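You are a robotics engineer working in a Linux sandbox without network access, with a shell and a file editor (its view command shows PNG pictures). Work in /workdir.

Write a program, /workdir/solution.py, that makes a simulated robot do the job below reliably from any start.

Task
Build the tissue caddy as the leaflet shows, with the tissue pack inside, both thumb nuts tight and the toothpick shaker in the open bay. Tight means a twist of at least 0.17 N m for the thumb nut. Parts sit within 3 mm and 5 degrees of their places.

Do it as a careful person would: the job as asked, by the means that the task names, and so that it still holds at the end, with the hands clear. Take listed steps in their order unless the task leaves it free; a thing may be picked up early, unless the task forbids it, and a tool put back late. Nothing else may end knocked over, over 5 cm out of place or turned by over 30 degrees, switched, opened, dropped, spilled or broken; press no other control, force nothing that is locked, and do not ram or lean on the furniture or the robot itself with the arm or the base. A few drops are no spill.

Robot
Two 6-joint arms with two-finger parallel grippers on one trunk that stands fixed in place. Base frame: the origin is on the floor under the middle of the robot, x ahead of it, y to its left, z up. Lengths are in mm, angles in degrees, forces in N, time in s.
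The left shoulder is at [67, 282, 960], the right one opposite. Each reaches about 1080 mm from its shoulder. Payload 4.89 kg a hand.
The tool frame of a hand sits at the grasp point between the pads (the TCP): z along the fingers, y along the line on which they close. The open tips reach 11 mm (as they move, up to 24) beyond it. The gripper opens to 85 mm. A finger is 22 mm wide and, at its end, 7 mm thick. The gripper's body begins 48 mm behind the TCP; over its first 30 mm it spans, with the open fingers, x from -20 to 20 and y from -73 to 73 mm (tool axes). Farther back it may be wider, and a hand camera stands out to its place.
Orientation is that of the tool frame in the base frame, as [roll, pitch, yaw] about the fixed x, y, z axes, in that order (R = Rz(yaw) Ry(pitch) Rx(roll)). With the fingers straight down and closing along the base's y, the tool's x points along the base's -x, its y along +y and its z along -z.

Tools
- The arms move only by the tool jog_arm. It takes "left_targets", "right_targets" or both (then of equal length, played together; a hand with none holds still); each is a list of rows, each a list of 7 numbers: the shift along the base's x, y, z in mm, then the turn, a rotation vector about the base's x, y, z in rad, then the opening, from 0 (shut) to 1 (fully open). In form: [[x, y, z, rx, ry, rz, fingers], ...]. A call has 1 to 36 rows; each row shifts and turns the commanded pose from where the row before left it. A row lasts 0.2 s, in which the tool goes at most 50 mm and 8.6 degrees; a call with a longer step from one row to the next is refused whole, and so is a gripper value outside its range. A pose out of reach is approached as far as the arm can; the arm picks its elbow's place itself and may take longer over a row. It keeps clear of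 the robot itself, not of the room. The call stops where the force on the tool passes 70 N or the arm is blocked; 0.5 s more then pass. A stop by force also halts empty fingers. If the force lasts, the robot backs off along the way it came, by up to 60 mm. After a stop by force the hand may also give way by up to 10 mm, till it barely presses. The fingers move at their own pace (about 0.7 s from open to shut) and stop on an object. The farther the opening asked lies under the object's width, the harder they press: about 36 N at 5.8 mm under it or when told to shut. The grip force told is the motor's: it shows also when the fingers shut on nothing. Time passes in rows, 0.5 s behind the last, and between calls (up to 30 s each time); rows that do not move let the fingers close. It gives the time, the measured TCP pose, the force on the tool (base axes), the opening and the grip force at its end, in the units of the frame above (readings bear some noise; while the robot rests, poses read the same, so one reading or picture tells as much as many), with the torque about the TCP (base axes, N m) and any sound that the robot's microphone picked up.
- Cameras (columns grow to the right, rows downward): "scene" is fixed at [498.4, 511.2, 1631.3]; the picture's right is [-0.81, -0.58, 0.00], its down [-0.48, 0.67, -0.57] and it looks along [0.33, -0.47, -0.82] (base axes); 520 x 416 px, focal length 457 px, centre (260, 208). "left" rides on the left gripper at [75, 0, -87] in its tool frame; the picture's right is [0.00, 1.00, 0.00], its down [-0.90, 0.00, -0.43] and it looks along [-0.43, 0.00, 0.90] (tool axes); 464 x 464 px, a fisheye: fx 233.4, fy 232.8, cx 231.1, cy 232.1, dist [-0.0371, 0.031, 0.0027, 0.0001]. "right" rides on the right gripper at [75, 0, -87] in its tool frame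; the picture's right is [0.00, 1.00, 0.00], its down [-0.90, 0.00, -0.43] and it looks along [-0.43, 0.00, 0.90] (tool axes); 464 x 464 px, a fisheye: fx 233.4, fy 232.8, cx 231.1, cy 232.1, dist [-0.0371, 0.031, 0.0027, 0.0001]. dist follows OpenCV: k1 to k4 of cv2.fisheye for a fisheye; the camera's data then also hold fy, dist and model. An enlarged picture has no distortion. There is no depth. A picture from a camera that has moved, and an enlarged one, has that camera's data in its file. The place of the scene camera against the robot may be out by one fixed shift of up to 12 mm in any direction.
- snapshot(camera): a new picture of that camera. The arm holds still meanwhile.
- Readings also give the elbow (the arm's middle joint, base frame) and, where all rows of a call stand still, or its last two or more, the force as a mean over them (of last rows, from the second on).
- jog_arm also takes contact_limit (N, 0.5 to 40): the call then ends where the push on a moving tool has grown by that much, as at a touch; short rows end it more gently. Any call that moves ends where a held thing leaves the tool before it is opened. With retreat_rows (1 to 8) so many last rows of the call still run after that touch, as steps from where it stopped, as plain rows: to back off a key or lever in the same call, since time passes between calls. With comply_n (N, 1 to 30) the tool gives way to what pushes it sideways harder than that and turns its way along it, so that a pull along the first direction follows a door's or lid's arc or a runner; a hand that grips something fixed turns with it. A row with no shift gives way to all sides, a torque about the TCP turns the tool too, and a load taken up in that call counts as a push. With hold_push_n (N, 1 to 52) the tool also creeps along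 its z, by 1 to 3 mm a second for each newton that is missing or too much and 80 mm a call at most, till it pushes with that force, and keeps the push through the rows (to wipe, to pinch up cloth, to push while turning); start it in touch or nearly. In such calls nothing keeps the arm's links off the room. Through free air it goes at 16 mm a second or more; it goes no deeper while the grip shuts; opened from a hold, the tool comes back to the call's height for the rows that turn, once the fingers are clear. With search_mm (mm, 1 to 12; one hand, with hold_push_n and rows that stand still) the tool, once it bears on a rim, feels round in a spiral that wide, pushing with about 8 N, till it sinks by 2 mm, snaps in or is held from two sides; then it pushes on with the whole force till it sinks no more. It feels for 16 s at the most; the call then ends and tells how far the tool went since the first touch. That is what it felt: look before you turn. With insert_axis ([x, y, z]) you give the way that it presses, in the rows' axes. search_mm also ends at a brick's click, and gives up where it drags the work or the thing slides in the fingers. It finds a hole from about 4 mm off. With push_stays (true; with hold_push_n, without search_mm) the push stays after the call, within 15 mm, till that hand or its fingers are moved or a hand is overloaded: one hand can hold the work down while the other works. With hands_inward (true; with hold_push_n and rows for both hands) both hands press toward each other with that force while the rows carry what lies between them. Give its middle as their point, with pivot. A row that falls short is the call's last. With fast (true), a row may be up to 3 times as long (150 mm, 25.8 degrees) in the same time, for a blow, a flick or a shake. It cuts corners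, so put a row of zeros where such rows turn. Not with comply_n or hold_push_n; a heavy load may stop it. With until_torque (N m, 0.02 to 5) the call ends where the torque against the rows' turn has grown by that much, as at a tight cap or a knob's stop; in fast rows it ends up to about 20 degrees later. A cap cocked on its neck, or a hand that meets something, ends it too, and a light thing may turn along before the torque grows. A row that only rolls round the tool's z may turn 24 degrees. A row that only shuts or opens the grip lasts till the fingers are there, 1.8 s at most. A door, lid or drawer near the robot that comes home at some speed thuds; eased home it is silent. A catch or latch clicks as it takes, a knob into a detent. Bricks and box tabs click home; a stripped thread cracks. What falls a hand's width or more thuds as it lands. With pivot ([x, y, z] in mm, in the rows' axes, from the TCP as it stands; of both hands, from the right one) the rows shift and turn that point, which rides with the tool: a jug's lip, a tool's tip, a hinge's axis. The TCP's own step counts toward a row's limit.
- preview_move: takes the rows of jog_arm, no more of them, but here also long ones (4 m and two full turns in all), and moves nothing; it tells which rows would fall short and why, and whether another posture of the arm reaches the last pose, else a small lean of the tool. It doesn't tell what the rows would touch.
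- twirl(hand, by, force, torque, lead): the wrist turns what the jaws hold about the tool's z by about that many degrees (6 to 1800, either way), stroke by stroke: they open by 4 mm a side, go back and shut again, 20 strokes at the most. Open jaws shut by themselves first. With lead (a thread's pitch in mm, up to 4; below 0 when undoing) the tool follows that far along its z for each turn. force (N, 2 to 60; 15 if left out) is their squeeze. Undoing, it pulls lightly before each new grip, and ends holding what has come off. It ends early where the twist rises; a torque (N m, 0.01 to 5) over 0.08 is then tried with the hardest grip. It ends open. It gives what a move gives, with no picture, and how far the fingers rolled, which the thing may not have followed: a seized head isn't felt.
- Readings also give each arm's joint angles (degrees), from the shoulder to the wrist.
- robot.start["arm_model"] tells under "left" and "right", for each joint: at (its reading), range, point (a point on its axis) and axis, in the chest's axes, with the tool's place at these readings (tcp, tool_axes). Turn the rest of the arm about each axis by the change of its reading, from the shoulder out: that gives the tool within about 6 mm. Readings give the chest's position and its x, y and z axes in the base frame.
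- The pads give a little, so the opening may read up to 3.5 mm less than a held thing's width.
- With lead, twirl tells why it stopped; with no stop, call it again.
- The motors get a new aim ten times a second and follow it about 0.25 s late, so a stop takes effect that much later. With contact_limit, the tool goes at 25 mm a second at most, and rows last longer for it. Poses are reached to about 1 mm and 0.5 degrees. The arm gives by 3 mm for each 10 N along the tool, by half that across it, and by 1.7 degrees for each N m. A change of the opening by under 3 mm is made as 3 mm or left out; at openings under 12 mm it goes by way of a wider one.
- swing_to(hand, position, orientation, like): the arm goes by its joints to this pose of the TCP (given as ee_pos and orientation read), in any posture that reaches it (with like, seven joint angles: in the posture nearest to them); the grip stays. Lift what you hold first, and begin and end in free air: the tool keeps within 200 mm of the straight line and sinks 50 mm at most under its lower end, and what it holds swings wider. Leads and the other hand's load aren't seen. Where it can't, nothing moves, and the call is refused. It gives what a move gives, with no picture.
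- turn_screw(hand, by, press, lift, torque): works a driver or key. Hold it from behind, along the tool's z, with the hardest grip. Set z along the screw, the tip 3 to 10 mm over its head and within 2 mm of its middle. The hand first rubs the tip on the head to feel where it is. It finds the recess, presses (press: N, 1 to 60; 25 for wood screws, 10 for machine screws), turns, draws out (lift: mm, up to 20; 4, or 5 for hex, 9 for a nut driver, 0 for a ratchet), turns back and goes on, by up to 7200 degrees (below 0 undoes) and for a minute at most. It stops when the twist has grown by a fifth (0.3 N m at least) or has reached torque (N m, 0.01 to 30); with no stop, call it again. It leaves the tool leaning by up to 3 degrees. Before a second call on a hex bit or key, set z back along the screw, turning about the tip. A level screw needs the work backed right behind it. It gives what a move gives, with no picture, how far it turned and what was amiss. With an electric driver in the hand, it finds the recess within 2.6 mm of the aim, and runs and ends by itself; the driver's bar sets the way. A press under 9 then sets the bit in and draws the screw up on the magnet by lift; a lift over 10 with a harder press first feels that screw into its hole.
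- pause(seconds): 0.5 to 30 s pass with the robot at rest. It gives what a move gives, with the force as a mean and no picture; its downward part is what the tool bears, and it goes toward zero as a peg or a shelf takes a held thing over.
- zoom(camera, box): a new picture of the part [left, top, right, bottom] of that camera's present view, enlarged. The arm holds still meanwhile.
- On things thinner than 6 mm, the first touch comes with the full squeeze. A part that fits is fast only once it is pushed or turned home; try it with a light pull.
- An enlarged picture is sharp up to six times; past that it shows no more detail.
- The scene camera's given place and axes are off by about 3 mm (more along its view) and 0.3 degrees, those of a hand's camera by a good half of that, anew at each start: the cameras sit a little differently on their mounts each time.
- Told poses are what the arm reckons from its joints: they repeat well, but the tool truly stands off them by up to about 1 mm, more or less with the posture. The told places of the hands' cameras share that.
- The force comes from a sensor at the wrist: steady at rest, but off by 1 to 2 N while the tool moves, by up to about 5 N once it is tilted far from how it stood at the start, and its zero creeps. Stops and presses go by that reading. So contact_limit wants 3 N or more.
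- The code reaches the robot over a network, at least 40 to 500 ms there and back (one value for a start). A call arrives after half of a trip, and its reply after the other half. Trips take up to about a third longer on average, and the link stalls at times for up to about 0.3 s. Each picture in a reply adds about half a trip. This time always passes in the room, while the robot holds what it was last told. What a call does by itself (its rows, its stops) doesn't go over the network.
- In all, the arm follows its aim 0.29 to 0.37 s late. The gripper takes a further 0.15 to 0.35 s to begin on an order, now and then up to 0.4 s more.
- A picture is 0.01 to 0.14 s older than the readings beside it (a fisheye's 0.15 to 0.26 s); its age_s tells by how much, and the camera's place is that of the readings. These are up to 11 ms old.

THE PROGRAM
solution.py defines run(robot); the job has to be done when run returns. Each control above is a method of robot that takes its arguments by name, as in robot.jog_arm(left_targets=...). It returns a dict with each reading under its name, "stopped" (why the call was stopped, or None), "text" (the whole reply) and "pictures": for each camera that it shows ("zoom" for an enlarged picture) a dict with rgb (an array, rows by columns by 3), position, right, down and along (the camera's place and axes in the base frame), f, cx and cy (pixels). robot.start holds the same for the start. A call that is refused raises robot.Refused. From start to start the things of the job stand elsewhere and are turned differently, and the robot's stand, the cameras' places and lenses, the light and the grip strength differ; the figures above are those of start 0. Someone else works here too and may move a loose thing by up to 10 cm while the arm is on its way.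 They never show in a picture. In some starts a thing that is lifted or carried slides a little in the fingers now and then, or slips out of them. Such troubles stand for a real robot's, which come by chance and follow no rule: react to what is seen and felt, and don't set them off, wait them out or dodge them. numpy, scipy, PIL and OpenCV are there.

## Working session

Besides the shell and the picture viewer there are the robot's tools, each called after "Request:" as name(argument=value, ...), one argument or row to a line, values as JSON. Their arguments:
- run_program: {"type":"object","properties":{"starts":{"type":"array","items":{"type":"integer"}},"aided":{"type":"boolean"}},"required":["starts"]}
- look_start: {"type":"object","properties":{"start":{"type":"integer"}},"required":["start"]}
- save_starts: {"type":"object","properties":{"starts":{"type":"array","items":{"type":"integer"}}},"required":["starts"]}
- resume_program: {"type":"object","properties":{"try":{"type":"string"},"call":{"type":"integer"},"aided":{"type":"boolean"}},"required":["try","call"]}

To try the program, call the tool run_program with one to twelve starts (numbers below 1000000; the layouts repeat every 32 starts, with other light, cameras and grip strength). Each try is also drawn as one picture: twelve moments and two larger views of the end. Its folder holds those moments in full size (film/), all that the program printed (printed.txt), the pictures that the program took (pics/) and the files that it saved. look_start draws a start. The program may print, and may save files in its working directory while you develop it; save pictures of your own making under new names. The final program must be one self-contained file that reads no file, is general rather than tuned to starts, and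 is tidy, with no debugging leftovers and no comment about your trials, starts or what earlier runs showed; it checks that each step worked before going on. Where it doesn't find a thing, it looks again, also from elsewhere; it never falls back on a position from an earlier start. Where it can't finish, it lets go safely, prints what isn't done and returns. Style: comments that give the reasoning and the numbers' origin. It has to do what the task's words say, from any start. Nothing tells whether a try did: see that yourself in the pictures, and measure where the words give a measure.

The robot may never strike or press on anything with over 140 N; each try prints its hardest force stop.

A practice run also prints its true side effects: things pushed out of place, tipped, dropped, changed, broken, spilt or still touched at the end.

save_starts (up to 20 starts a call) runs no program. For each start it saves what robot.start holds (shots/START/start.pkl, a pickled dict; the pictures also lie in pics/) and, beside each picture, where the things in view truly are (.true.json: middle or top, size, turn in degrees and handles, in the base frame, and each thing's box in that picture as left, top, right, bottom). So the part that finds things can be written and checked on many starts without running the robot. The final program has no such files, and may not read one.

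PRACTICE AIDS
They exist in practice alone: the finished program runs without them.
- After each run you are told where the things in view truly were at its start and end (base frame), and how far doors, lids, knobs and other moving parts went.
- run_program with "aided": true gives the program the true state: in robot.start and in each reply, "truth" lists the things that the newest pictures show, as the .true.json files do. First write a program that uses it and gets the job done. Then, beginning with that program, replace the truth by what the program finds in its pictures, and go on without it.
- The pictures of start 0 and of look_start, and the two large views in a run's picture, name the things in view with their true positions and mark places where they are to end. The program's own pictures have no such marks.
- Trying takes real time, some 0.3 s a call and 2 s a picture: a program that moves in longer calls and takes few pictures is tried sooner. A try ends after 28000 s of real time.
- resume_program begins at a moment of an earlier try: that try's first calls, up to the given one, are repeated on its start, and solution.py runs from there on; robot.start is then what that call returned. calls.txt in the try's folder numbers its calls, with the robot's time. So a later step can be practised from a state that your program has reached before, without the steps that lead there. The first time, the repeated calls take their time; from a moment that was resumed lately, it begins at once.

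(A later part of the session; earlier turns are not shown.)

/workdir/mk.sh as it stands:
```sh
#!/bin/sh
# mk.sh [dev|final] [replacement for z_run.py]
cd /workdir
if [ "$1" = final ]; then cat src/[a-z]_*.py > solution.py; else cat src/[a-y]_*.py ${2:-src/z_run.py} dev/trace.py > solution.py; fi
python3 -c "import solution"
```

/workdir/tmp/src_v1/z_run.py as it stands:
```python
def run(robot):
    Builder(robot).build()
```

```bash
cd /workdir && cat src/f_handling.py
```

```text
# --------------------------------------------------------------------------------------------
# Picking things up, setting them down and sliding the frame
# --------------------------------------------------------------------------------------------

LEANS = (0, -10, 10, -20, 20, -30, 30, -38, 38)


def grasp_pose(point, yaw, lean, width):
    """The tool's pose on a thing, leaned about the closing line with the pads no lower for it."""
    tips = hand_pose(np.add(point, Z * 11 * abs(math.sin(math.radians(lean)))), yaw)
    return tips @ turn(Y * lean) @ shift(z=-tip_reach(width))


def over_table(shape, pose):
    return carry(pose, shape.corners)[:, 2].min() - TABLE


def footprint(points):
    """Points round the outline of a thing's shadow on the table, 12 mm apart at the most."""
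    ring = cv2.approxPolyDP(cv2.convexHull(np.float32(points[:, :2])), 1.0, True)[:, 0]
    return np.concatenate([np.linspace(a, b, math.ceil(np.linalg.norm(b - a) / 12), endpoint=False)
                           for a, b in zip(ring, np.roll(ring, 1, 0))])


def cheapest_ways(tolls, home):
    """The cost from one cell of a grid to each other, and a function that gives the cells on the way."""
    cells, links = np.arange(tolls.size).reshape(tolls.shape), []
    for step in np.ndindex(3, 3, 3):
        here = cells[1:-1, 1:-1, 1:-1].ravel()
        there = np.roll(cells, np.subtract(step, 1), (0, 1, 2))[1:-1, 1:-1, 1:-1].ravel()
        free = np.isfinite(tolls.flat[there]) & (here != there)
        links.append((tolls.flat[there[free]] * math.dist(step, (1, 1, 1)), here[free], there[free]))
    prices, heres, theres = map(np.concatenate, zip(*links))
    costs, before = dijkstra(csr_matrix((prices, (heres, theres)), (tolls.size,) * 2), indices=home,
                             return_predecessors=True)

    def way_to(cell):
        return [cell] if cell == home else way_to(before[cell]) + [cell]

    return costs.reshape(tolls.shape), way_to


class Handler(Bench):

    def room_for_hand(self, pose, opening, *skipped):
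        """The hand's gap to the things; below 0 also where it comes within 1.5 mm of the table."""
        hand = gripper(opening)
        if over_table(hand, pose) < 1.5 or over_table(hand, pose @ shift(z=-15)) < 10:
            return -1.0
        return clearance(hand, pose, self.solids(*skipped))

    def choose_grasp(self, thing, goals, release, leans=LEANS, ignored=None):
        """The best (arm, grasp, goal) that works where the thing is and at one of its goals, or None.

        A goal is a list of the poses that the thing passes through."""
        options = []
        for arm in self.arms:
            for point, yaw in thing.grips:
                for lean in leans:
                    grasp = grasp_pose(point, yaw, lean, thing.width)
                    here = thing.pose @ grasp
                    if not (arm.reaches(here, 12) and arm.reaches(shift(z=70) @ here)):
                        continue
                    for goal in goals:
                        poses = [pose @ grasp for pose in goal]
                        if all(arm.reaches(shift(z=70) @ pose) for pose in poses):
                            rolls = [arm.posture(pose)[1] for pose in [here] + poses]
                            if np.abs(np.diff(rolls[1:])).max(initial=0) < 90:
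                                # Best is an upright hand, a deep grip, an easy wrist and the nearer arm.
                                cost = abs(lean) + point[2] / 2 + np.abs(rolls).max() / 15 - arm.side * here[1, 3] / 25
                                options.append((cost, arm, grasp, goal))
        best, least = None, np.inf
        for cost, arm, grasp, goal in sorted(options, key=lambda option: option[0]):
            if cost >= least:
                break
            stages = [(thing.pose, thing.opening), (goal[-1], release)] + [(pose, thing.width) for pose in goal[:-1:2]]
            room = 4 + clearance(gripper(thing.opening), grasp, [(FRAME, np.eye(4))]) if thing is self.frame else 30
            for pose, opening in stages:
                if room > 1:
                    room = min(room, self.room_for_hand(pose @ grasp, opening, thing, ignored))
            cost += 3 * max(0, 10 - room)
            if room > 1 and cost < least:
                best, least = (arm, grasp, goal), cost
        return best

    def holds(self, arm, thing):
        # The pads give, so the opening may read up to 3.5 mm under the thing's width.
        return max(thing.width - 4.5, thing.squeeze + 0.5, 1.5) < arm.width < thing.width + 2.5

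    def grip(self, thing, choose):
        """Closes a hand on a thing where choose() says; gives (arm, goal), or None without a grasp."""
        for attempt in range(4):
            choice = choose()
            if not choice:
                return None
            arm, grasp, goal = choice
            self.doubted.add(thing)
            self.park(self.other(arm))
            before, arm.opening = thing.pose, thing.opening
            self.travel(arm, before @ grasp @ shift(z=-100))
            if not self.look_at(thing, arm):
                raise Trouble(f"the {thing.name} isn't where it was")
            if distance(before, thing.pose) > 10 or angle_between(before[:3, 0], thing.pose[:3, 0]) > 6:
                continue
            pose = thing.pose @ grasp
            arm.expect(arm.move(pose @ shift(z=-45), rest=1))
            if not arm.move(pose, speed=5, contact_limit=5):
                arm.set_opening(thing.squeeze)
                # The jaws have centred it, and somebody may have moved it as they came.
                face, loose = NUT_FACE if thing in self.nuts else None, (10, 10, 0.1, 0.1, 0.1, 5)
                if self.holds(arm, thing) and (self.look_at(thing, arm, face, loose) or attempt > 1):
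                    if distance(thing.pose @ grasp, arm.pose) < 6:
                        thing.origin = thing.pose
                        thing.put_at(thing.pose, arm)
                        return arm, goal
            arm.set_opening(thing.opening)
            arm.move(arm.pose @ shift(z=-100))
        raise Trouble(f"the {thing.name} can't be gripped")

    def lift(self, arm):
        """Slowly and straight up, so that the thing takes nothing along."""
        arm.expect(arm.move(shift(z=24) @ arm.pose, speed=8))

    def release(self, arm, thing, opening, carrier=None):
        thing.put_at(thing.pose, carrier)
        arm.set_opening(opening)
        arm.expect(arm.move(shift(z=30) @ arm.pose, speed=15))

    def lower(self, arm, depth, limit=4, pace=4):
        """Goes straight down till something is touched; gives how far the tool went."""
        height, count = arm.pose[2, 3], math.ceil(depth / pace)
        arm.jog([np.r_[0, 0, -depth / count, 0, 0, 0]] * count, contact_limit=limit)
        if not all(self.holds(arm, thing) for thing in self.carried(arm)):
            raise Trouble(f"the {arm.name} hand lost what it held")
        return height - arm.pose[2, 3]

    def free_spots(self, thing, keep_clear=()):
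        """Places on the table where a thing has room around it and both hands can't miss it."""
        others = np.concatenate([carry(pose, shape.skin)[:, :2] for shape, pose in self.solids(thing) + list(keep_clear)])
        radius, spots = np.linalg.norm(thing.shape.corners[:, :2], axis=1).max(), []
        for spot in table_grid((self.edge + radius + 25, 860), (-480, 481), TABLE, 20).reshape(-1, 3):
            room = np.linalg.norm(others - spot[:2], axis=1).min() - radius
            inside = any(shape.gap(pose, spot + Z * 14) < 0 for shape, pose in self.solids(thing) + list(keep_clear))
            if room > 25 and not inside and max(arm.posture(hand_pose(spot + Z * 100))[0] for arm in self.arms) > 40:
                spots.append((np.linalg.norm(spot[:2] - thing.pose[:2, 3]) + 8 * max(0, 60 - room), spot))
        return [spot for _, spot in sorted(spots, key=lambda pair: pair[0])]

    def upright_at(self, thing, spot):
        """Poses for a thing that stands on a spot, turned much as it is now."""
        return [place(*spot, yaw_of(thing.pose) + yaw) for yaw in (0, -30, 30)]

    def set_down(self, arm, thing, goal):
        self.travel(arm, shift(z=26) @ goal @ inv(thing.local))  # it may have slid by 15 mm
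        self.lower(arm, 29)
        self.release(arm, thing, thing.opening)
        thing.put_at(goal)
        self.find_again(thing)

    def put_away(self, arm, thing):
        """Frees a hand: what it holds goes to the nearest free place that it can get to."""
        for spot in self.free_spots(thing):
            for goal in self.upright_at(thing, spot):
                pose = goal @ inv(thing.local)
                if arm.reaches(shift(z=70) @ pose) and self.room_for_hand(shift(z=3) @ pose, thing.opening, thing) > 5:
                    self.park(self.other(arm))
                    return self.set_down(arm, thing, goal)
        raise Trouble(f"there is no place to put the {thing.name} down")

    def set_aside(self, thing, keep_clear=()):
        """Moves a thing to a free, handy place on the table."""
        def choose():
            choices = (self.choose_grasp(thing, [[goal] for goal in self.upright_at(thing, spot)], thing.opening)
                       for spot in self.free_spots(thing, keep_clear)[:60:3])
            return next(filter(None, choices), None)

        held = self.grip(thing, choose)
        if not held:
            raise Trouble(f"there is no way to move the {thing.name}")
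        arm, (goal,) = held
        self.lift(arm)
        self.set_down(arm, thing, goal)

    def awkwardness(self, places):
        """How far a hand must lean to work on a frame at these (x, y, yaw); inf beyond 20 degrees.

        The arm on the rack's side must reach the panels' seats, and the other one the rest."""
        first, worst = self.nearer_arm(self.rack.middle), 0
        seats = [(first, seat, True) for seats in PANEL_SEATS.values() for seat in seats]
        seats += [(self.other(first), seat, True) for seat in (PACK_SEAT, SHAKER_SEAT)]
        seats += [(self.other(first), shift(*at), False) for at in STUDS]
        turns = np.exp(1j * np.radians(places[..., 2]))
        for arm, seat, may_lean in seats:
            out = places[..., 0] + 1j * places[..., 1] + turns * complex(*seat[:2, 3]) - complex(*arm.base[:2])
            lack = np.abs(out) + 14 - arm.upright_reach(TABLE + 170)  # a hand hovers that high
            gain = arm.hand * np.abs((out / np.abs(out) / turns / complex(*seat[:2, 0])).real) * may_lean
            worst = np.maximum(worst, np.degrees(lack / (gain + 1e-6)))
        return np.where(worst <= 20, worst, np.inf)

    def plan_slide(self):
        """The easiest way for the frame to a place where it can be worked on.

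        Gives its poses on the way and the loose things that stand in that way."""
        start, loose = self.frame.pose, [self.pack, self.shaker, *self.nuts]
        steps = np.stack(np.meshgrid(np.arange(-40, 6), np.arange(-22, 23), np.arange(-12, 13), indexing="ij"), -1)
        places = steps * (10, 10, 8) + (*start[:2, 3], yaw_of(start))
        home = np.flatnonzero(~steps.any(-1))[0]
        middles, turns = places[..., 0] + 1j * places[..., 1], np.exp(1j * np.radians(places[..., 2]))
        overhang = self.edge + 119 * np.abs(turns.real) + 54 * np.abs(turns.imag) - middles.real
        tolls, cramped, gaps = np.where(overhang > 20, np.inf, 1.0), 0, {}
        for thing in self.things():
            if thing is not self.frame and thing.local is not None:
                gap = np.full(middles.shape, np.inf)
                for point in footprint(thing.points()):
                    local = (complex(*point) - middles) / turns
                    gap = np.minimum(gap, np.hypot(np.maximum(np.abs(local.real) - 119, 0),
                                                   np.maximum(np.abs(local.imag) - 54, 0)))
                # 14 mm covers the errors of the survey and the frame's give in the jaws.
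                gaps[thing] = gap - min(14, max(gap.flat[home] - 1, 0.1))
                tolls += np.where(gaps[thing] < 0, 2.5 if thing in loose else np.inf, np.maximum(0, 2 - gap / 15))
                cramped += np.where(gaps[thing] < 0, 3, np.maximum(0, 40 - gap) / 8)
        costs, way_to = cheapest_ways(tolls, home)
        costs += cramped + np.abs(steps[..., 2]) / 2 + 12 * np.sqrt(self.awkwardness(places))
        costs += np.where(overhang > -5, np.inf, np.maximum(0, overhang + 20) / 4)
        if np.isinf(costs.min()):
            raise Trouble("there is no way to bring the frame within reach")
        way = way_to(costs.argmin())
        poses = [place(x, y, TABLE, yaw) for x, y, yaw in places.reshape(-1, 3)[way]]
        return poses, [thing for thing in loose if gaps[thing].flat[way].min() < 0]

    def bring_frame(self):
        """Slides the frame by a post to where the hands reach all its seats from above.

        Lifted by a post it would swing down in the pads, so it stays on the table."""
        def choose():
            poses, blocking = self.plan_slide()
            for count in range(len(poses), 3 * (len(poses) > 3), -3):  # a part of the way is a gain, too
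                choice = not blocking and self.choose_grasp(self.frame, [poses[:count]], self.frame.opening)
                if choice:
                    return choice
            return None

        def lean(pose):
            return self.awkwardness(np.r_[pose[:2, 3], yaw_of(pose)])

        enough = 0
        for _ in range(10):
            if lean(self.frame.pose) <= enough:
                return
            poses, blocking = self.plan_slide()
            enough = lean(poses[-1]) + 3
            if blocking:
                self.set_aside(blocking[0], [(FRAME, pose) for pose in poses])
            elif len(poses) < 2:
                return
            elif held := self.grip(self.frame, choose):
                arm, way = held
                arm.glide([pose @ inv(self.frame.local) for pose in way[1:]])
                self.release(arm, self.frame, self.frame.opening)
                self.find_again(self.frame)
        raise Trouble("the frame can't be brought within reach")
```

```bash
cd /workdir && cat src/g_build.py src/z_run.py dev/trace.py
```

```text
# --------------------------------------------------------------------------------------------
# The leaflet's steps
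# --------------------------------------------------------------------------------------------

def either_way(seat):
    return [seat, seat @ turn(Z * 180)]


def any_way(seat):
    return [seat @ turn(Z * yaw) for yaw in range(0, 360, 30)]


class Builder(Handler):

    def pick(self, thing, seats, leans=LEANS):
        """Lifts a thing in a grasp that suits one of the seats, unless a hand holds it already."""
        def choose(ignored=None):
            goals = [[self.frame.pose @ shift(z=thing.short_of) @ seat] for seat in seats]
            return self.choose_grasp(thing, goals, thing.release, leans, ignored)

        for _ in range(4):
            if thing.carrier in self.arms:
                return thing.carrier
            if held := self.grip(thing, choose):
                arm, (goal,) = held
                thing.seat = min(seats, key=lambda seat: np.abs(self.frame.pose @ seat - goal)[:3, :3].sum())
                self.lift(arm)
                continue
            # Either something stands in the hand's way, or the thing needs a handier place.
            for other in (*self.nuts, self.shaker, self.pack):
                if other is not thing and other.carrier is None and (choice := choose(other)):
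                    _, grasp, (goal,) = choice
                    self.set_aside(other, [(gripper(thing.opening), pose @ grasp) for pose in (thing.pose, goal)])
                    break
            else:
                self.set_aside(thing)
        raise Trouble(f"no grasp of the {thing.name} suits its place")

    def watch(self, arm, thing):
        """Brings the other hand's camera to where it sees a thing and the frame from the side."""
        watcher, target, options = self.other(arm), thing.pose[:3, 3], []
        points = carry(thing.pose, thing.shape.skin)
        for azimuth in watcher.side * np.arange(47.5, 174, 12.5):  # on its own side, away from the other arm
            for elevation in (32, 45):
                pose = view_pose(target + Z * (20 if thing.carrier is self.frame else -15), azimuth, elevation, 320)
                if watcher.reaches(pose) and clearance(gripper(85), pose, [arm.solid()] + self.solids(), 50) > 40:
                    eye = carry(pose, CAMERA_ON_HAND[:3, 3])
                    hidden = np.any([shape.entries(at, eye, points - eye).min(0) < 1
                                     for shape, at in [arm.solid()] + self.solids(thing)], axis=0).mean()
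                    # The holder's camera looks along the thing, so this one should look across.
                    askew = abs(abs(wrap(2 * (azimuth - yaw_and_lean(arm.pose)[0]))) / 2 - 70)
                    options.append((100 * hidden + askew + elevation / 3 + distance(watcher.pose, pose) / 30, pose))
        if not options:
            raise Trouble(f"the {thing.name} can't be watched")
        return min(options, key=lambda option: option[0])[1]

    def measure(self, arm, thing):
        """Fits a thing, held or let go, and the frame under it to a picture from each hand.

        Seen together in one picture, their relative pose is free of the arms' own errors."""
        near = carry(self.frame.pose, FRAME.skin)
        near = np.r_[thing.points(), near[np.linalg.norm(near[:, :2] - thing.middle[:2], axis=1) < 125]]
        side = self.view(self.other(arm), self.watch(arm, thing), near)
        pictures, others = [self.photograph(arm, near), side], self.solids(thing, self.frame)
        if thing.carrier is arm:  # it may have slid down
            loose, axes, slides = thing.play, arm.pose @ shift(z=14), (0, 6, 12)
        else:
            loose, axes, slides = (2, 2, 5, 2, 2, 2), shift(*thing.middle), (0, -6)
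        first = best_fit(thing.shape, [shift(z=-slide) @ thing.pose for slide in slides], loose,
                         pictures, self.solids(thing), (14, 6, 3), axes)
        frame, part = Fit(FRAME, self.frame.pose, (10, 10, 0.7, 0.1, 0.1, 5)), Fit(thing.shape, first.pose, loose, axes)
        fit_outlines([frame, part], pictures, others, (16, 8, 4, 2), shaky=[side], shake=(1.5, 1.5, 1.5, 0.1, 0.1, 0.1))
        if frame.share < 0.5 or part.share < 0.4:
            raise Trouble(f"the {thing.name} can't be made out over the frame")
        self.frame.seen_at(frame.pose)
        thing.put_at(self.frame.pose @ inv(frame.pose) @ part.pose, thing.carrier)

    def over_seat(self, thing, height):
        """The hand's pose that holds a thing so high over its seat."""
        return self.frame.pose @ shift(z=height) @ thing.seat @ inv(thing.local)

    def put_in(self, arm, thing):
        """Lines a thing up over its seat, lowers it and lets go once it is down."""
        height = STUD_TIP + 8 - thing.seat[2, 3]
        hover = self.over_seat(thing, height + 14)  # it may have slid by that much
        if thing is self.lid:  # right over the frame, it would hide the frame from the camera
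            hover = arm.drawn_in(shift(*(70 * unit((thing.middle - arm.pose[:3, 3]) @ arm.pose[:3, 1] * hover[:3, 1]))) @ hover)
        self.park_unless_watching(arm)
        self.travel(arm, hover, rest=2)
        self.measure(arm, thing)
        if not arm.reaches(self.over_seat(thing, height), 1):
            raise Trouble(f"the seat of the {thing.name} is out of reach")
        arm.expect(arm.move(self.over_seat(thing, height), rest=2))
        arm.settle(self.over_seat(thing, height), thing.limits, thing.local[:3, 3])
        way = height - thing.short_of
        if self.lower(arm, way + (0 if thing.short_of else 2)) < way - (5 if thing in self.panels else 3.5):
            raise Trouble(f"the {thing.name} doesn't go home")
        # Had somebody moved the frame meanwhile, the thing would now stand beside its seat.
        before = self.frame.pose
        if thing in self.panels and not (self.look_at(self.frame, arm) and distance(before, self.frame.pose) < 4):
            raise Trouble("the frame has moved")
        self.release(arm, thing, thing.release, self.frame)
        thing.put_at(self.frame.pose @ thing.seat, self.frame)
        self.inspect(arm, thing)

    def park_unless_watching(self, arm):
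        other = self.other(arm)
        if other.pose[2, 3] < TABLE + 170 or np.linalg.norm(other.pose[:2, 3] - self.frame.pose[:2, 3]) < 250:
            self.park(other)

    def inspect(self, arm, thing):
        arm.expect(arm.move(arm.drawn_in(shift(z=70) @ arm.pose), rest=2))
        self.measure(arm, thing)

    def sits(self, thing, seats):
        """Whether a thing was last seen in one of its seats, within the task's 3 mm and 5 degrees."""
        if thing.carrier in self.arms:
            return False
        for seat in seats:
            error = inv(self.frame.pose @ seat) @ thing.pose
            off = carry(error, thing.shape.middle) - thing.shape.middle
            turned = angle_between(error[:3, 2], Z) if len(thing.yaws) == 1 else np.linalg.norm(steps_of(error)[3:])
            if np.linalg.norm(off[:2]) < 3 and abs(off[2]) < 2.5 and turned < 4:
                thing.put_at(self.frame.pose @ seat, self.frame)
                return True
        return False

    def fit(self, thing, seats):
        if not self.sits(thing, seats):
            self.put_in(self.pick(thing, seats), thing)
        if not self.sits(thing, seats):
            raise Trouble(f"the {thing.name} doesn't sit in its place")

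    def start_nut(self, arm, nut):
        """Sets a nut on its stud and turns it till the thread has taken it."""
        # A right-hand thread wants a clockwise turn, so the wrist begins near its other end.
        hover = self.over_seat(nut, 28)
        yaw = yaw_and_lean(hover)[0] + arm.posture(hover)[1] + 140
        self.travel(arm, hand_pose(hover[:3, 3], yaw), rest=2)
        seat = self.frame.pose @ nut.seat
        picture = self.photograph(arm, carry(seat, STUD.corners), 20)
        guesses = [shift(i, j) @ seat for i in (-4, 0, 4) for j in (-4, 0, 4)]
        stud = best_fit(STUD, guesses, (5, 5, 0.1, 0.01, 0.01, 0.01), [picture], [(NUT, nut.pose)], (14, 6, 2))
        if stud.share < 0.5 or stud.count < 12:
            raise Trouble("the stud can't be made out")
        self.frame.put_at(shift(*(stud.pose - seat)[:2, 3]) @ self.frame.pose)
        goal = hand_pose((stud.pose + arm.pose - nut.pose)[:3, 3] + Z * 18, yaw)
        arm.expect(arm.move(goal, rest=2))
        arm.settle(goal, nut.limits, nut.local[:3, 3])
        self.lower(arm, 14, limit=3, pace=2)
        show(arm, 'touch')
        arm.expect(arm.jog([np.radians([0, 0, 0, 0, 0, -8])] * 34, hold_push_n=3))
        show(arm, 'turned')
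        # On the thread, a light pull meets the caddy's weight; a loose nut weighs 0.4 N.
        pulls = []
        for step in (0, 1.2, 1.2, 1.2):
            arm.expect(arm.jog([np.r_[0, 0, step, 0, 0, 0]] + [np.zeros(6)] * 3))
            show(arm, 'pull')
            pulls.append(-arm.force[2])
        arm.expect(arm.jog([np.r_[0, 0, -2.4, 0, 0, 0]] + [np.zeros(6)] * 3))
        nut.put_at(self.frame.pose @ shift(z=5) @ nut.seat, self.frame)

    def tighten(self, arm, nut):
        """Runs a nut down its thread, 1 mm a turn, and twists it well past the task's 0.17 N m."""
        seat = self.frame.pose @ nut.seat
        for _ in range(7):
            arm.set_opening(nut.release)
            # The pads cover the nut's whole rim, and stay 3 mm clear of the lid as it comes down.
            height = max(nut.pose[2, 3] + 2.5, seat[2, 3] + 3.5) + tip_reach(nut.width)
            self.travel_short(arm, hand_pose((*seat[:2, 3], height), yaw_and_lean(arm.pose)[0]))
            reply = self.link.call("twirl", hand=arm.name, by=1500, lead=1.0, torque=0.25)
            show(arm, 'twirl')
            arm.opening, why = arm.width, reply["stopped"] or ""
            nut.put_at(shift(z=max(0, nut.pose[2, 3] - seat[2, 3] - reply["fingers rolled"] / 360)) @ seat, self.frame)
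            slipped_at = re.search(r"about ([\d.]+) N m", why)
            if "torque asked for" in why or slipped_at and float(slipped_at[1]) >= 0.19:
                nut.put_at(seat, self.frame)
                self.release(arm, nut, nut.release, self.frame)
                return
            if "nothing" in why:
                nut.put_at(nut.pose)
                raise Trouble("the thumb nut came off its stud")
        raise Trouble("the thumb nut doesn't get tight")

    def travel_short(self, arm, goal):
        if distance(arm.pose, goal) > 10:
            self.park(self.other(arm))
            self.travel(arm, goal)
        else:
            arm.expect(arm.move(goal, rest=1))

    def fit_nut(self, nut, stud):
        seats = any_way(shift(*stud, RIM + LID_THICKNESS))
        if nut.carrier is not self.frame:
            self.screwer = self.pick(nut, seats, leans=(0,))
            self.start_nut(self.screwer, nut)
        self.tighten(self.screwer, nut)
        self.inspect(self.screwer, nut)
        if not self.sits(nut, seats):
            raise Trouble("the thumb nut isn't down on the lid")

    def recover(self, start_afresh):
        """After a mishap: gets the hands clear, and looks for whatever may be out of place."""
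        for arm in self.arms:
            for thing in self.carried(arm):
                if thing is self.frame or not self.holds(arm, thing):
                    thing.put_at(thing.pose)
                    arm.set_opening(thing.release or thing.opening)
            if arm.pose[2, 3] < TABLE + 190:
                arm.expect(arm.move(arm.drawn_in(shift(z=TABLE + 190 - arm.pose[2, 3]) @ arm.pose), speed=12))
        for thing in self.things():
            if thing.carrier in self.arms:
                if start_afresh:
                    self.put_away(thing.carrier, thing)
            elif thing.local is not None and (thing is self.frame or thing in self.doubted):
                self.find_again(thing)

    def persist(self, step, *arguments):
        """Does a step, and tries again after any mishap."""
        self.doubted.clear()
        for attempt in range(7):
            try:
                if attempt:
                    self.recover(start_afresh=attempt % 3 == 0)
                return step(*arguments)
            except Trouble as trouble:
                reason = trouble
                print("trying again:", reason)
        raise reason

    def steps(self):
        """The job as (what it gets done, function, arguments), in the leaflet's order."""
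        yield "finding the parts", self.survey
        yield "finding the panels", self.read_rack
        yield "bringing the frame within reach", self.bring_frame
        for arm in self.arms[::-1]:
            yield "measuring the frame", self.calibrate, arm
        for kind in ("cross", "pack", "long", "short"):
            if kind == "pack":
                yield "the tissue pack", self.fit, self.pack, either_way(PACK_SEAT)
            for panel, seat in zip([p for p in self.panels if p.name.startswith(kind)], PANEL_SEATS.get(kind, ())):
                yield f"the {kind} panels", self.fit, panel, either_way(seat)
        yield "the lid", self.fit, self.lid, either_way(LID_SEAT)
        for nut, stud in zip(self.nuts, STUDS):
            yield "the thumb nuts", self.fit_nut, nut, stud
        yield "the shaker", self.fit, self.shaker, any_way(SHAKER_SEAT)

    def finish(self):
        """Leaves the hands empty and clear."""
        for arm in self.arms:
            for thing in self.carried(arm):
                if self.holds(arm, thing) and thing is not self.frame:
                    self.put_away(arm, thing)
            self.park(arm)


def run(robot):
    builder = Builder(robot)
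    for name, step, *arguments in builder.steps():
        try:
            builder.persist(step, *arguments)
        except Trouble as trouble:
            print(f"Not done: {name} and all that follows it in the leaflet, because {trouble}.")
            break
    builder.finish()
import pickle, time, traceback
np.set_printoptions(precision=2, suppress=True, linewidth=190)
_tf=[]
def print(*a,file=None):
    if not _tf: _tf.append(open('trace.txt','w'))
    _tf[0].write(' '.join(map(str,a))+'\n'); _tf[0].flush()
PICS=[]; LINK=[None]; TRUTH={}
def sp(T): return "None" if T is None else f"({T[0,3]:.2f},{T[1,3]:.2f},{T[2,3]:.2f}) yaw {yaw_of(T):.2f} tilt {angle_between(T[:3,2],Z):.2f}"
def tnow(): return f"[{LINK[0].n} {LINK[0].state['t']:.0f}s]"
REPLIES=[]; REPLAY=[]
def dump(): pickle.dump(PICS,open('log.pkl','wb')); pickle.dump(REPLIES,open('replies.pkl','wb'))
def show(a,tag=''):
    L=a.link.state; h=a.name
    print(f"  {tnow()} {tag} {h}",L[h+'_ee_pos'],L[h+'_orientation'],'F',L[h+'_contact_force'],'T',L[h+'_torque'],'w',L[h+'_gripper_width'],L[h+'_gripper_force'])
def note(r): return ' | '.join(l for l in r['text'].split('\n') if l.strip() and not l.startswith(('left_','right_','chest','t:','left joints','right joints')))
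_call=Link.call
def call(self,name,**k):
    LINK[0]=self; self.n=getattr(self,'n',0)+1
    if REPLAY:
        nm,r=REPLAY.pop(0)
        if nm!=name: raise RuntimeError(f'replay out of step at {self.n}: {name} for {nm}')
        self.state.update(r)
        if not REPLAY: print('---- live ----')
    else: r=_call(self,name,**k)
    REPLIES.append((name,r))
    if name=='zoom' and r.get('truth') and JOB[0]: compare(r['truth'])
    if name!='zoom':
        t=note(r)
        if r.get('stopped') or name!='jog_arm' or 'sound' in t.lower() or 'short' in t.lower(): print('   ',tnow(),name,'>>',t.replace('the force on the tool changed by as much as was asked; the commanded pose now lies on the row\'s line, as far along as the tool got','TOUCH')[:330])
    return r
Link.call=call
NAMES={'caddy frame':'frame','slotted lid':'lid','toothpick shaker':'shaker','panel stand':'rack'}; SAID={}
def compare(truth):
    for t in truth:
        TRUTH[t['name'],tuple(t['centre'])]=t
        n=NAMES.get(t['name'],t['name']); c=np.array(t['centre']); mine=[x for x in JOB[0].things() if x.name==n and x.local is not None and n!='leaflet']
        if not mine: continue
        x=min(mine,key=lambda x:np.linalg.norm(carry(x.pose,x.shape.middle)-c)); d=c-carry(x.pose,x.shape.middle)
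        if n=='rack': d[2]=0
        dy=(t['yaw']-yaw_of(x.pose)+45)%90-45 if len(x.yaws)>1 else 0
        if (np.linalg.norm(d)>4.5 or abs(dy)>3 or t.get('tilt',0)>3) and SAID.get(id(x))!=tuple(c):
            SAID[id(x)]=tuple(c); print('      !! truth',n,c,'yaw',t['yaw'],'tilt',t.get('tilt'),'off',d,f'{dy:.0f}')
_ph=Arm.photograph
def ph(self,*a,**k):
    p=_ph(self,*a,**k); p.id=len(PICS)
    PICS.append(dict(rgb=p.rgb,f=p.f,centre=p.centre,told=p.told,pose=p.pose,white=self.white,hand=self.pose,w=self.width,arm=self.name,call=self.link.n,truth=self.link.state.get('truth'),
        things=[(t.name,t.pose) for t in JOB[0].things() if t.local is not None] if JOB[0] else []))
    return p
Arm.photograph=ph
JOB=[None]; QUIET=[0]
_fit=fit_outlines
def fit_outlines(fits,pictures,*a,**k):
    G=[f.pose for f in fits]; r=_fit(fits,pictures,*a,**k)
    if not QUIET[0]:
        for f,g in zip(fits,G): print(f"      fit {f.shape.colour}{f.shape.size:.0f} p{[p.id for p in pictures]} {f.share:.2f} n{f.count} d",steps_of(inv(f.axes)@f.pose@inv(f.local)),steps_of(r) if k.get('shaky') and f is fits[0] else '')
        for p in pictures: PICS[p.id]['fits']=[(f.shape.colour+f'{f.shape.size:.0f}',f.pose) for f in fits]; PICS[p.id]['pose2']=p.pose
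    return r
_loc=locate
def locate(shape,rests,yaws,pictures,*a,**k):
    QUIET[0]=1; F=_loc(shape,rests,yaws,pictures,*a,**k); QUIET[0]=0
    print(f"      locate {shape.colour}{shape.size:.0f} p{[p.id for p in pictures]}",[f"{f.pose[0,3]:.0f},{f.pose[1,3]:.0f},{f.pose[2,3]:.0f},{yaw_of(f.pose):.0f} s{f.score:.2f} {f.share:.2f}" for f in F[:3]]); return F
def wrapm(cls,name,post=None):
    if not hasattr(cls,name): return
    f=getattr(cls,name)
    def g(self,*a,**k):
        d=' '.join(getattr(x,'name','') or (f'{x:.1f}' if isinstance(x,(int,float)) else '') for x in a)
        if LINK[0] and not post: print(tnow(),name,d)
        r=f(self,*a,**k)
        if post: post(self,a,r,d)
        return r
    setattr(cls,name,g)
_best=best_fit
def best_fit(shape,guesses,loose,pictures,*a,**k):
    q=QUIET[0]; QUIET[0]=1; f=_best(shape,guesses,loose,pictures,*a,**k); QUIET[0]=q
    if not q:
        print(f"      best {shape.colour}{shape.size:.0f} p{[p.id for p in pictures]} {f.share:.2f} n{f.count} d",steps_of(inv(f.axes)@f.pose@inv(guesses[len(guesses)//2 if len(guesses)>5 else 0])@f.axes))
        for p in pictures: PICS[p.id]['fits']=[(shape.colour+f'{shape.size:.0f}',f.pose)]
    return f
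wrapm(Builder,'calibrate',lambda s,a,r,d:print('   mount',steps_of(a[0].mount),sp(s.frame.pose)))
wrapm(Builder,'inspect',lambda s,a,r,d:print('   MISFIT',a[1].name,steps_of(shift(*-a[1].shape.middle)@inv(s.frame.pose@a[1].seat)@a[1].pose@shift(*a[1].shape.middle))))
wrapm(Builder,'find_again',lambda s,a,r,d:print('   found',sp(a[0].pose)))
for n in 'survey read_rack calibrate find_again set_aside put_away bring_frame fit fit_nut recover'.split(): wrapm(Builder,n)
wrapm(Handler,'lower',lambda s,a,r,d:show(a[0],f'lower {d} -> {r:.1f}'))
wrapm(Arm,'set_opening',lambda s,a,r,d:show(s,f'opening {d}'))
wrapm(Arm,'settle',lambda s,a,r,d:print('  ',tnow(),'settled',steps_of(shift(*-a[2])@inv(a[0])@s.pose@shift(*a[2]))))
wrapm(Builder,'measure',lambda s,a,r,d:a[1].carrier is a[0] and print('   in hand',steps_of(a[1].local@DOWN if a[1].local[0,0]<0 else a[1].local@turn(X*180)),'frame',sp(s.frame.pose)))
wrapm(Arm,'glide',lambda s,a,r,d:show(s,'glide'))
wrapm(Handler,'choose_grasp',lambda s,a,r,d:r and print('   grasp',d,r[0].name,(a[0].pose@r[1])[:3,3],yaw_and_lean(a[0].pose@r[1]),'goal',sp(r[2][-1])))
_init=Bench.__init__
def init(self,robot): _init(self,robot); JOB[0]=self; LINK[0]=self.link; self.link.n=0
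Bench.__init__=init
_run=run
def run(robot):
    t0=time.process_time()
    if robot.start['t']>0:
        import glob
        old=pickle.load(open(glob.glob('/workdir/runs/'+open('/workdir/tmp/resume.txt').read().strip()+'*/replies.pkl')[0],'rb'))
        n=min(range(len(old)),key=lambda k:abs(old[k][1]['t']-robot.start['t']))
        REPLAY.extend(old[1:n+1])
        class R:
            start=old[0][1]
            def __getattr__(s,name,robot=robot): return getattr(robot,name)
        robot=R()
    REPLIES.append(('start',robot.start))
    try: _run(robot)
    except Exception: print(traceback.format_exc()[-700:])
    print('END',tnow(),len(PICS),'pictures, cpu',round(time.process_time()-t0)); dump()
```

```bash
cd /workdir && ./mk.sh && ls runs | tail -20
```

```text
014_start9
015_start0
015_start2
015_start8
016_start13
017_start13
018_start13
019_start13
020_start32
020_start33
020_start34
020_start35
020_start36
020_start37
020_start38
020_start39
020_start40
020_start41
020_start42
020_start43
```

Request:
run_program(
  starts=[32,33,34,35],
  aided=true,
)

```text
start 32: the program ran to its end; ended at 1319 s after 511 calls; force stops 0; side effects: none; picture: runs/021_start32/film.png
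truly, at the start (base frame, mm): caddy frame middle [848.0, 42.0, 787.0], turned -98.0 degrees; cross panel middle [905.0, 253.0, 779.0], turned 13.0 degrees; cross panel middle [884.0, 346.0, 779.0], turned 13.0 degrees; cross panel middle [870.0, 409.0, 779.0], turned 13.0 degrees; long panel middle [863.0, 440.0, 779.0], turned 13.0 degrees; long panel middle [891.0, 315.0, 779.0], turned 13.0 degrees; short panel middle [898.0, 284.0, 779.0], turned 13.0 degrees; short panel middle [877.0, 378.0, 779.0], turned 13.0 degrees; tissue pack middle [686.0, -110.0, 765.0], turned -141.0 degrees; slotted lid middle [875.0, -266.0, 756.0], turned -62.0 degrees; toothpick shaker middle [1000.0, 28.0, 783.0], turned 18.0 degrees; thumb nut middle [711.0, 244.0, 747.0], turned -73.0 degrees; thumb nut middle [946.0, -32.0, 747.0], turned -94.0 degrees; lid rest middle [875.0, -266.0, 746.0], turned -62.0 degrees; panel stand middle [884.0, 346.0, 753.0], turned -77.0 degrees
truly, at the end (base frame, mm): caddy frame middle [778.0, 63.0, 787.0], turned -81.0 degrees; cross panel middle [786.0, 19.0, 787.0], turned 9.0 degrees; cross panel middle [761.0, 166.0, 787.0], turned 9.0 degrees; cross panel middle [796.0, -41.0, 787.0], turned 9.0 degrees; long panel middle [733.0, 85.0, 787.0], turned -81.0 degrees; long panel middle [813.0, 99.0, 787.0], turned -81.0 degrees; short panel middle [751.0, -18.0, 787.0], turned -81.0 degrees; short panel middle [829.0, -4.0, 787.0], turned -81.0 degrees; tissue pack middle [771.0, 93.0, 781.0], turned -80.0 degrees; slotted lid middle [772.0, 92.0, 822.0], turned 99.0 degrees; toothpick shaker middle [654.0, -21.0, 783.0], turned -87.0 degrees; thumb nut middle [721.0, 160.0, 833.0], turned 23.0 degrees; thumb nut middle [825.0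, 25.0, 833.0], turned 35.0 degrees; panel stand middle [884.0, 345.0, 753.0], turned -77.0 degrees; lid rest middle [875.0, -266.0, 746.0], turned -62.0 degrees

start 33: the program ran to its end; ended at 988 s after 427 calls; force stops 0; side effects: tc base on the floor; tc cross0 on the floor; tc cross1 on the floor; tc cross2 on the floor; tc long0 on the floor; tc long1 on the floor; picture: runs/021_start33/film.png
truly, at the start (base frame, mm): caddy frame middle [879.0, -28.0, 787.0], turned -86.0 degrees; cross panel middle [871.0, 187.0, 779.0], turned -24.0 degrees; cross panel middle [910.0, 275.0, 779.0], turned -24.0 degrees; cross panel middle [936.0, 333.0, 779.0], turned -24.0 degrees; long panel middle [949.0, 362.0, 779.0], turned -24.0 degrees; long panel middle [897.0, 246.0, 779.0], turned -24.0 degrees; short panel middle [884.0, 216.0, 779.0], turned -24.0 degrees; short panel middle [923.0, 304.0, 779.0], turned -24.0 degrees; tissue pack middle [787.0, -246.0, 765.0], turned -93.0 degrees; slotted lid middle [933.0, -326.0, 756.0], turned -58.0 degrees; toothpick shaker middle [751.0, -19.0, 783.0], turned 64.0 degrees; thumb nut middle [689.0, 90.0, 747.0], turned -146.0 degrees; thumb nut middle [985.0, 17.0, 747.0], turned 95.0 degrees; panel stand middle [910.0, 275.0, 753.0], turned -114.0 degrees
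truly, at the end (base frame, mm): caddy frame middle [506.0, 205.0, 48.0], turned 174.0 degrees; cross panel middle [403.0, 216.0, 33.0], turned 84.0 degrees; cross panel middle [609.0, 195.0, 58.0], turned 83.0 degrees; cross panel middle [461.0, 209.0, 44.0], turned 84.0 degrees; long panel middle [532.0, 161.0, 47.0], turned -6.0 degrees; long panel middle [540.0, 240.0, 55.0], turned -6.0 degrees; short panel middle [428.0, 180.0, 36.0], turned 157.0 degrees; short panel middle [436.0, 252.0, 44.0], turned 173.0 degrees; tissue pack middle [533.0, 192.0, 44.0], turned 174.0 degrees; slotted lid middle [540.0, 204.0, 17.0], turned -6.0 degrees; toothpick shaker middle [687.0, -160.0, 783.0], turned 59.0 degrees; thumb nut middle [611.0, 157.0, 9.0], turned 89.0 degrees; thumb nut middle [992.0, 22.0, 747.0], turned 73.0 degrees; panel stand middle [906.0, 286.0, 753.0], turned -119.0 degrees

start 34: the program ran to its end; ended at 1527 s after 527 calls; force stops 0; side effects: none; picture: runs/021_start34/film.png
truly, at the start (base frame, mm): caddy frame middle [840.0, -125.0, 787.0], turned 2.0 degrees; cross panel middle [866.0, 124.0, 779.0], turned 5.0 degrees; cross panel middle [857.0, 219.0, 779.0], turned 5.0 degrees; cross panel middle [851.0, 283.0, 779.0], turned 5.0 degrees; long panel middle [848.0, 315.0, 779.0], turned 5.0 degrees; long panel middle [860.0, 187.0, 779.0], turned 5.0 degrees; short panel middle [863.0, 156.0, 779.0], turned 5.0 degrees; short panel middle [854.0, 251.0, 779.0], turned 5.0 degrees; tissue pack middle [717.0, -331.0, 765.0], turned 147.0 degrees; slotted lid middle [850.0, -369.0, 756.0], turned -90.0 degrees; toothpick shaker middle [669.0, 266.0, 783.0], turned 66.0 degrees; thumb nut middle [685.0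, -93.0, 747.0], turned 150.0 degrees; thumb nut middle [679.0, -149.0, 747.0], turned -26.0 degrees; lid rest middle [850.0, -369.0, 746.0], turned -90.0 degrees
truly, at the end (base frame, mm): caddy frame middle [743.0, 14.0, 787.0], turned -8.0 degrees; cross panel middle [788.0, 9.0, 787.0], turned -98.0 degrees; cross panel middle [639.0, 28.0, 787.0], turned -98.0 degrees; cross panel middle [847.0, 0.0, 787.0], turned -98.0 degrees; long panel middle [708.0, -22.0, 787.0], turned -8.0 degrees; long panel middle [719.0, 57.0, 787.0], turned -8.0 degrees; short panel middle [812.0, -36.0, 787.0], turned -8.0 degrees; short panel middle [822.0, 43.0, 787.0], turned -8.0 degrees; tissue pack middle [712.0, 15.0, 781.0], turned 173.0 degrees; slotted lid middle [713.0, 18.0, 822.0], turned -7.0 degrees; toothpick shaker middle [818.0, 4.0, 799.0], turned 48.0 degrees; thumb nut middle [793.0, 47.0, 833.0], turned -141.0 degrees; thumb nut middle [633.0, -12.0, 833.0], turned 72.0 degrees; lid rest middle [850.0, -369.0, 746.0], turned -90.0 degrees; panel stand middle [857.0, 220.0, 753.0], turned -85.0 degrees

start 35: the program ran to its end; ended at 1542 s after 640 calls; force stops 0; side effects: none; picture: runs/021_start35/film.png
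truly, at the start (base frame, mm): caddy frame middle [861.0, -48.0, 787.0], turned -90.0 degrees; cross panel middle [889.0, 132.0, 779.0], turned -16.0 degrees; cross panel middle [914.0, 225.0, 779.0], turned -16.0 degrees; cross panel middle [932.0, 286.0, 779.0], turned -16.0 degrees; long panel middle [940.0, 317.0, 779.0], turned -16.0 degrees; long panel middle [906.0, 194.0, 779.0], turned -16.0 degrees; short panel middle [897.0, 163.0, 779.0], turned -16.0 degrees; short panel middle [923.0, 256.0, 779.0], turned -16.0 degrees; tissue pack middle [734.0, -257.0, 765.0], turned -127.0 degrees; slotted lid middle [895.0, -273.0, 756.0], turned -88.0 degrees; toothpick shaker middle [698.0, 126.0, 783.0], turned 93.0 degrees; thumb nut middle [742.0, -52.0, 747.0], turned 128.0 degrees; thumb nut middle [750.0, -156.0, 747.0], turned 8.0 degrees; black tray middle [215.0, 830.0, 755.0], turned 0.0 degrees
truly, at the end (base frame, mm): caddy frame middle [742.0, 52.0, 787.0], turned -19.0 degrees; cross panel middle [842.0, 18.0, 787.0], turned 71.0 degrees; cross panel middle [643.0, 87.0, 787.0], turned 71.0 degrees; long panel middle [701.0, 24.0, 787.0], turned -19.0 degrees; long panel middle [726.0, 100.0, 787.0], turned -19.0 degrees; short panel middle [825.0, 66.0, 787.0], turned -19.0 degrees; short panel middle [800.0, -10.0, 787.0], turned -19.0 degrees; tissue pack middle [711.0, 59.0, 781.0], turned 161.0 degrees; slotted lid middle [713.0, 61.0, 822.0], turned -19.0 degrees; toothpick shaker middle [813.0, 27.0, 799.0], turned 81.0 degrees; thumb nut middle [798.0, 75.0, 833.0], turned 108.0 degrees; thumb nut middle [630.0, 48.0, 833.0], turned 100.0 degrees; lid rest middle [895.0, -273.0, 746.0], turned -88.0 degrees
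```

```bash
cd /workdir; grep -v "^      fit\|^      best\|^      locate" runs/021_start33/trace.txt | cut -c1-260 | tail -90
```

```text
[375 884s] find_again thumb nut
   found (614.27,111.16,823.42) yaw 111.08 tilt 10.46
[379 895s] fit_nut thumb nut 
   grasp thumb nut  33.0   left [612.07 115.47 849.68] (51.177515577446094, array([-9.32, -4.76,  0.  ])) goal (614.21,113.85,826.00) yaw -10.69 tilt 0.00
  [384 905s] opening 0.0 left [611.8, 114.9, 851.4] [-170.6, -4.1, -128.9] F [-2.3, -1.7, 3.3] T [0.07, -0.02, 0.04] w 23.5 21.6
      !! truth tissue pack [695. 128. 781.] yaw -11.0 tilt 1 off [ -0.33 -11.24   0.  ] -0
  [386 907s] opening 38.0 left [611.8, 114.9, 851.4] [-170.6, -4.1, -128.9] F [-1.1, -0.1, 0.4] T [0.04, -0.17, 0.04] w 38.5 0.1
   grasp thumb nut  33.0   left [611.59 115.55 849.69] (51.177515577446094, array([-9.32, -4.76,  0.  ])) goal (614.21,113.85,826.00) yaw -10.69 tilt 0.00
  [392 917s] opening 0.0 left [612.7, 114.5, 851.4] [-170.6, -4.5, -129.0] F [-0.9, -2.5, 1.0] T [0.1, -0.11, 0.1] w 23.5 22.3
      !! truth short panel [806. 155. 789.] yaw -11.0 tilt 2 off [ 0.07 -4.07  2.25] -0
      !! truth tissue pack [696. 127. 781.] yaw -11.0 tilt 1 off [  0.67 -12.24   0.  ] -0
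      !! truth frame [681. 195. 804.] yaw 38.0 tilt 19 off [-43.81  61.32  14.75] -41
      !! truth cross panel [764. 261. 800.] yaw 129.0 tilt 19 off [ -5.03 135.67  13.25] -40
      !! truth cross panel [598. 132. 807.] yaw 129.0 tilt 19 off [-23.63 -21.16  20.25] -40
      !! truth cross panel [716. 224. 802.] yaw 129.0 tilt 19 off [-53.03  98.67  15.25] -40
      !! truth long panel [681. 147. 817.] yaw -142.0 tilt 19 off [-21.75 -31.55  30.25] -41
      !! truth long panel [634. 207. 792.] yaw -142.0 tilt 19 off [-68.75  28.45   5.25] -41
      !! truth short panel [764. 212. 814.] yaw 38.0 tilt 19 off [-41.93  52.93  27.25] -41
      !! truth short panel [717. 272. 788.] yaw 38.0 tilt 19 off [-88.93 112.93   1.25] -41
      !! truth tissue pack [663. 187. 796.] yaw 35.0 tilt 19 off [-32.33  47.76  15.  ] -44
      !! truth lid [651. 186. 838.] yaw -142.0 tilt 19 off [-44.33  46.76  16.  ] -41
      !! truth thumb nut [614. 114. 864.] yaw 118.0 tilt 19 off [-0.77 -1.01  1.39] 0
trying again: the stud can't be made out
[396 924s] recover 
[397 926s] find_again frame
    [398 929s] jog_arm >> heard: thud | stopped in row 12 (left hand): the held thing left the tool; the commanded pose is now the measured one
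trying again: the left arm was stopped: stopped in row 12 (left hand): the held thing left the tool; the commanded pose is now the measured one
[398 929s] recover 
  [399 930s] opening 33.0 left [566.1, 261.7, 976.1] [-179.7, -0.3, -137.5] F [-0.6, 0.0, 0.4] T [0.02, -0.12, 0.01] w 32.8 0.0
[399 930s] find_again frame
      !! truth frame [506. 205.  48.] yaw 174.0 tilt 172 off [-218.81   71.32 -741.25] 5
      !! truth cross panel [403. 216.  33.] yaw 84.0 tilt 173 off [-218.63   62.84 -753.75] 5
      !! truth cross panel [609. 195.  58.] yaw 83.0 tilt 172 off [ -12.63   41.84 -728.75] 4
      !! truth cross panel [461. 209.  44.] yaw 84.0 tilt 172 off [-160.63   55.84 -742.75] 5
      !! truth long panel [532. 161.  47.] yaw -6.0 tilt 172 off [-155.91   61.06 -739.75] 5
      !! truth long panel [540. 240.  55.] yaw -6.0 tilt 172 off [-162.75   61.45 -731.75] 5
      !! truth short panel [428. 180.  36.] yaw 157.0 tilt 169 off [-363.08   99.54 -750.75] -12
      !! truth short panel [436. 252.  44.] yaw 173.0 tilt 171 off [-369.93   92.93 -742.75] 4
      !! truth tissue pack [533. 192.  44.] yaw 174.0 tilt 172 off [-162.33   52.76 -737.  ] 5
      !! truth lid [540. 204.  17.] yaw -6.0 tilt 172 off [-155.33   64.76 -805.  ] 5
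      !! truth thumb nut [611. 157.   9.] yaw 89.0 tilt 172 off [-377.29  142.39 -738.5 ] 0
      !! truth thumb nut [992.  22. 747.] yaw 73.0 tilt 0 off [ 3.71  7.39 -0.5 ] 0
      !! truth cross panel [403. 216.  33.] yaw 84.0 tilt 173 off [-218.63   62.84 -753.75] 5
      !! truth cross panel [609. 195.  58.] yaw 83.0 tilt 172 off [ -12.63   41.84 -728.75] 4
      !! truth cross panel [461. 209.  44.] yaw 84.0 tilt 172 off [-160.63   55.84 -742.75] 5
      !! truth thumb nut [611. 157.   9.] yaw 89.0 tilt 172 off [-377.29  142.39 -738.5 ] 0
      !! truth thumb nut [992.  22. 747.] yaw 73.0 tilt 0 off [ 3.71  7.39 -0.5 ] 0
      !! truth cross panel [403. 216.  33.] yaw 84.0 tilt 173 off [-218.63   62.84 -753.75] 5
      !! truth cross panel [609. 195.  58.] yaw 83.0 tilt 172 off [ -12.63   41.84 -728.75] 4
      !! truth cross panel [461. 209.  44.] yaw 84.0 tilt 172 off [-160.63   55.84 -742.75] 5
      !! truth thumb nut [611. 157.   9.] yaw 89.0 tilt 172 off [-377.29  142.39 -738.5 ] 0
      !! truth thumb nut [992.  22. 747.] yaw 73.0 tilt 0 off [ 3.71  7.39 -0.5 ] 0
      !! truth cross panel [403. 216.  33.] yaw 84.0 tilt 173 off [-218.63   62.84 -753.75] 5
      !! truth cross panel [609. 195.  58.] yaw 83.0 tilt 172 off [ -12.63   41.84 -728.75] 4
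      !! truth cross panel [461. 209.  44.] yaw 84.0 tilt 172 off [-160.63   55.84 -742.75] 5
      !! truth thumb nut [611. 157.   9.] yaw 89.0 tilt 172 off [-377.29  142.39 -738.5 ] 0
      !! truth thumb nut [992.  22. 747.] yaw 73.0 tilt 0 off [ 3.71  7.39 -0.5 ] 0
      !! truth cross panel [403. 216.  33.] yaw 84.0 tilt 173 off [-218.63   62.84 -753.75] 5
      !! truth cross panel [609. 195.  58.] yaw 83.0 tilt 172 off [ -12.63   41.84 -728.75] 4
      !! truth cross panel [461. 209.  44.] yaw 84.0 tilt 172 off [-160.63   55.84 -742.75] 5
      !! truth thumb nut [611. 157.   9.] yaw 89.0 tilt 172 off [-377.29  142.39 -738.5 ] 0
      !! truth thumb nut [992.  22. 747.] yaw 73.0 tilt 0 off [ 3.71  7.39 -0.5 ] 0
      !! truth cross panel [403. 216.  33.] yaw 84.0 tilt 173 off [-218.63   62.84 -753.75] 5
      !! truth cross panel [609. 195.  58.] yaw 83.0 tilt 172 off [ -12.63   41.84 -728.75] 4
      !! truth cross panel [461. 209.  44.] yaw 84.0 tilt 172 off [-160.63   55.84 -742.75] 5
      !! truth thumb nut [611. 157.   9.] yaw 89.0 tilt 172 off [-377.29  142.39 -738.5 ] 0
      !! truth thumb nut [992.  22. 747.] yaw 73.0 tilt 0 off [ 3.71  7.39 -0.5 ] 0
      !! truth cross panel [403. 216.  33.] yaw 84.0 tilt 173 off [-218.63   62.84 -753.75] 5
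      !! truth cross panel [609. 195.  58.] yaw 83.0 tilt 172 off [ -12.63   41.84 -728.75] 4
      !! truth cross panel [461. 209.  44.] yaw 84.0 tilt 172 off [-160.63   55.84 -742.75] 5
      !! truth thumb nut [611. 157.   9.] yaw 89.0 tilt 172 off [-377.29  142.39 -738.5 ] 0
      !! truth thumb nut [992.  22. 747.] yaw 73.0 tilt 0 off [ 3.71  7.39 -0.5 ] 0
      !! truth cross panel [403. 216.  33.] yaw 84.0 tilt 173 off [-218.63   62.84 -753.75] 5
      !! truth cross panel [609. 195.  58.] yaw 83.0 tilt 172 off [ -12.63   41.84 -728.75] 4
      !! truth cross panel [461. 209.  44.] yaw 84.0 tilt 172 off [-160.63   55.84 -742.75] 5
      !! truth thumb nut [611. 157.   9.] yaw 89.0 tilt 172 off [-377.29  142.39 -738.5 ] 0
      !! truth thumb nut [992.  22. 747.] yaw 73.0 tilt 0 off [ 3.71  7.39 -0.5 ] 0
      !! truth cross panel [403. 216.  33.] yaw 84.0 tilt 173 off [-218.63   62.84 -753.75] 5
      !! truth cross panel [609. 195.  58.] yaw 83.0 tilt 172 off [ -12.63   41.84 -728.75] 4
      !! truth cross panel [461. 209.  44.] yaw 84.0 tilt 172 off [-160.63   55.84 -742.75] 5
      !! truth thumb nut [611. 157.   9.] yaw 89.0 tilt 172 off [-377.29  142.39 -738.5 ] 0
      !! truth thumb nut [992.  22. 747.] yaw 73.0 tilt 0 off [ 3.71  7.39 -0.5 ] 0
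      !! truth cross panel [403. 216.  33.] yaw 84.0 tilt 173 off [-218.63   62.84 -753.75] 5
      !! truth cross panel [609. 195.  58.] yaw 83.0 tilt 172 off [ -12.63   41.84 -728.75] 4
      !! truth cross panel [461. 209.  44.] yaw 84.0 tilt 172 off [-160.63   55.84 -742.75] 5
      !! truth thumb nut [611. 157.   9.] yaw 89.0 tilt 172 off [-377.29  142.39 -738.5 ] 0
      !! truth thumb nut [992.  22. 747.] yaw 73.0 tilt 0 off [ 3.71  7.39 -0.5 ] 0
trying again: the frame is lost
Not done: the thumb nuts and all that follows it in the leaflet, because the frame is lost.
END [427 988s] 128 pictures, cpu 40
```

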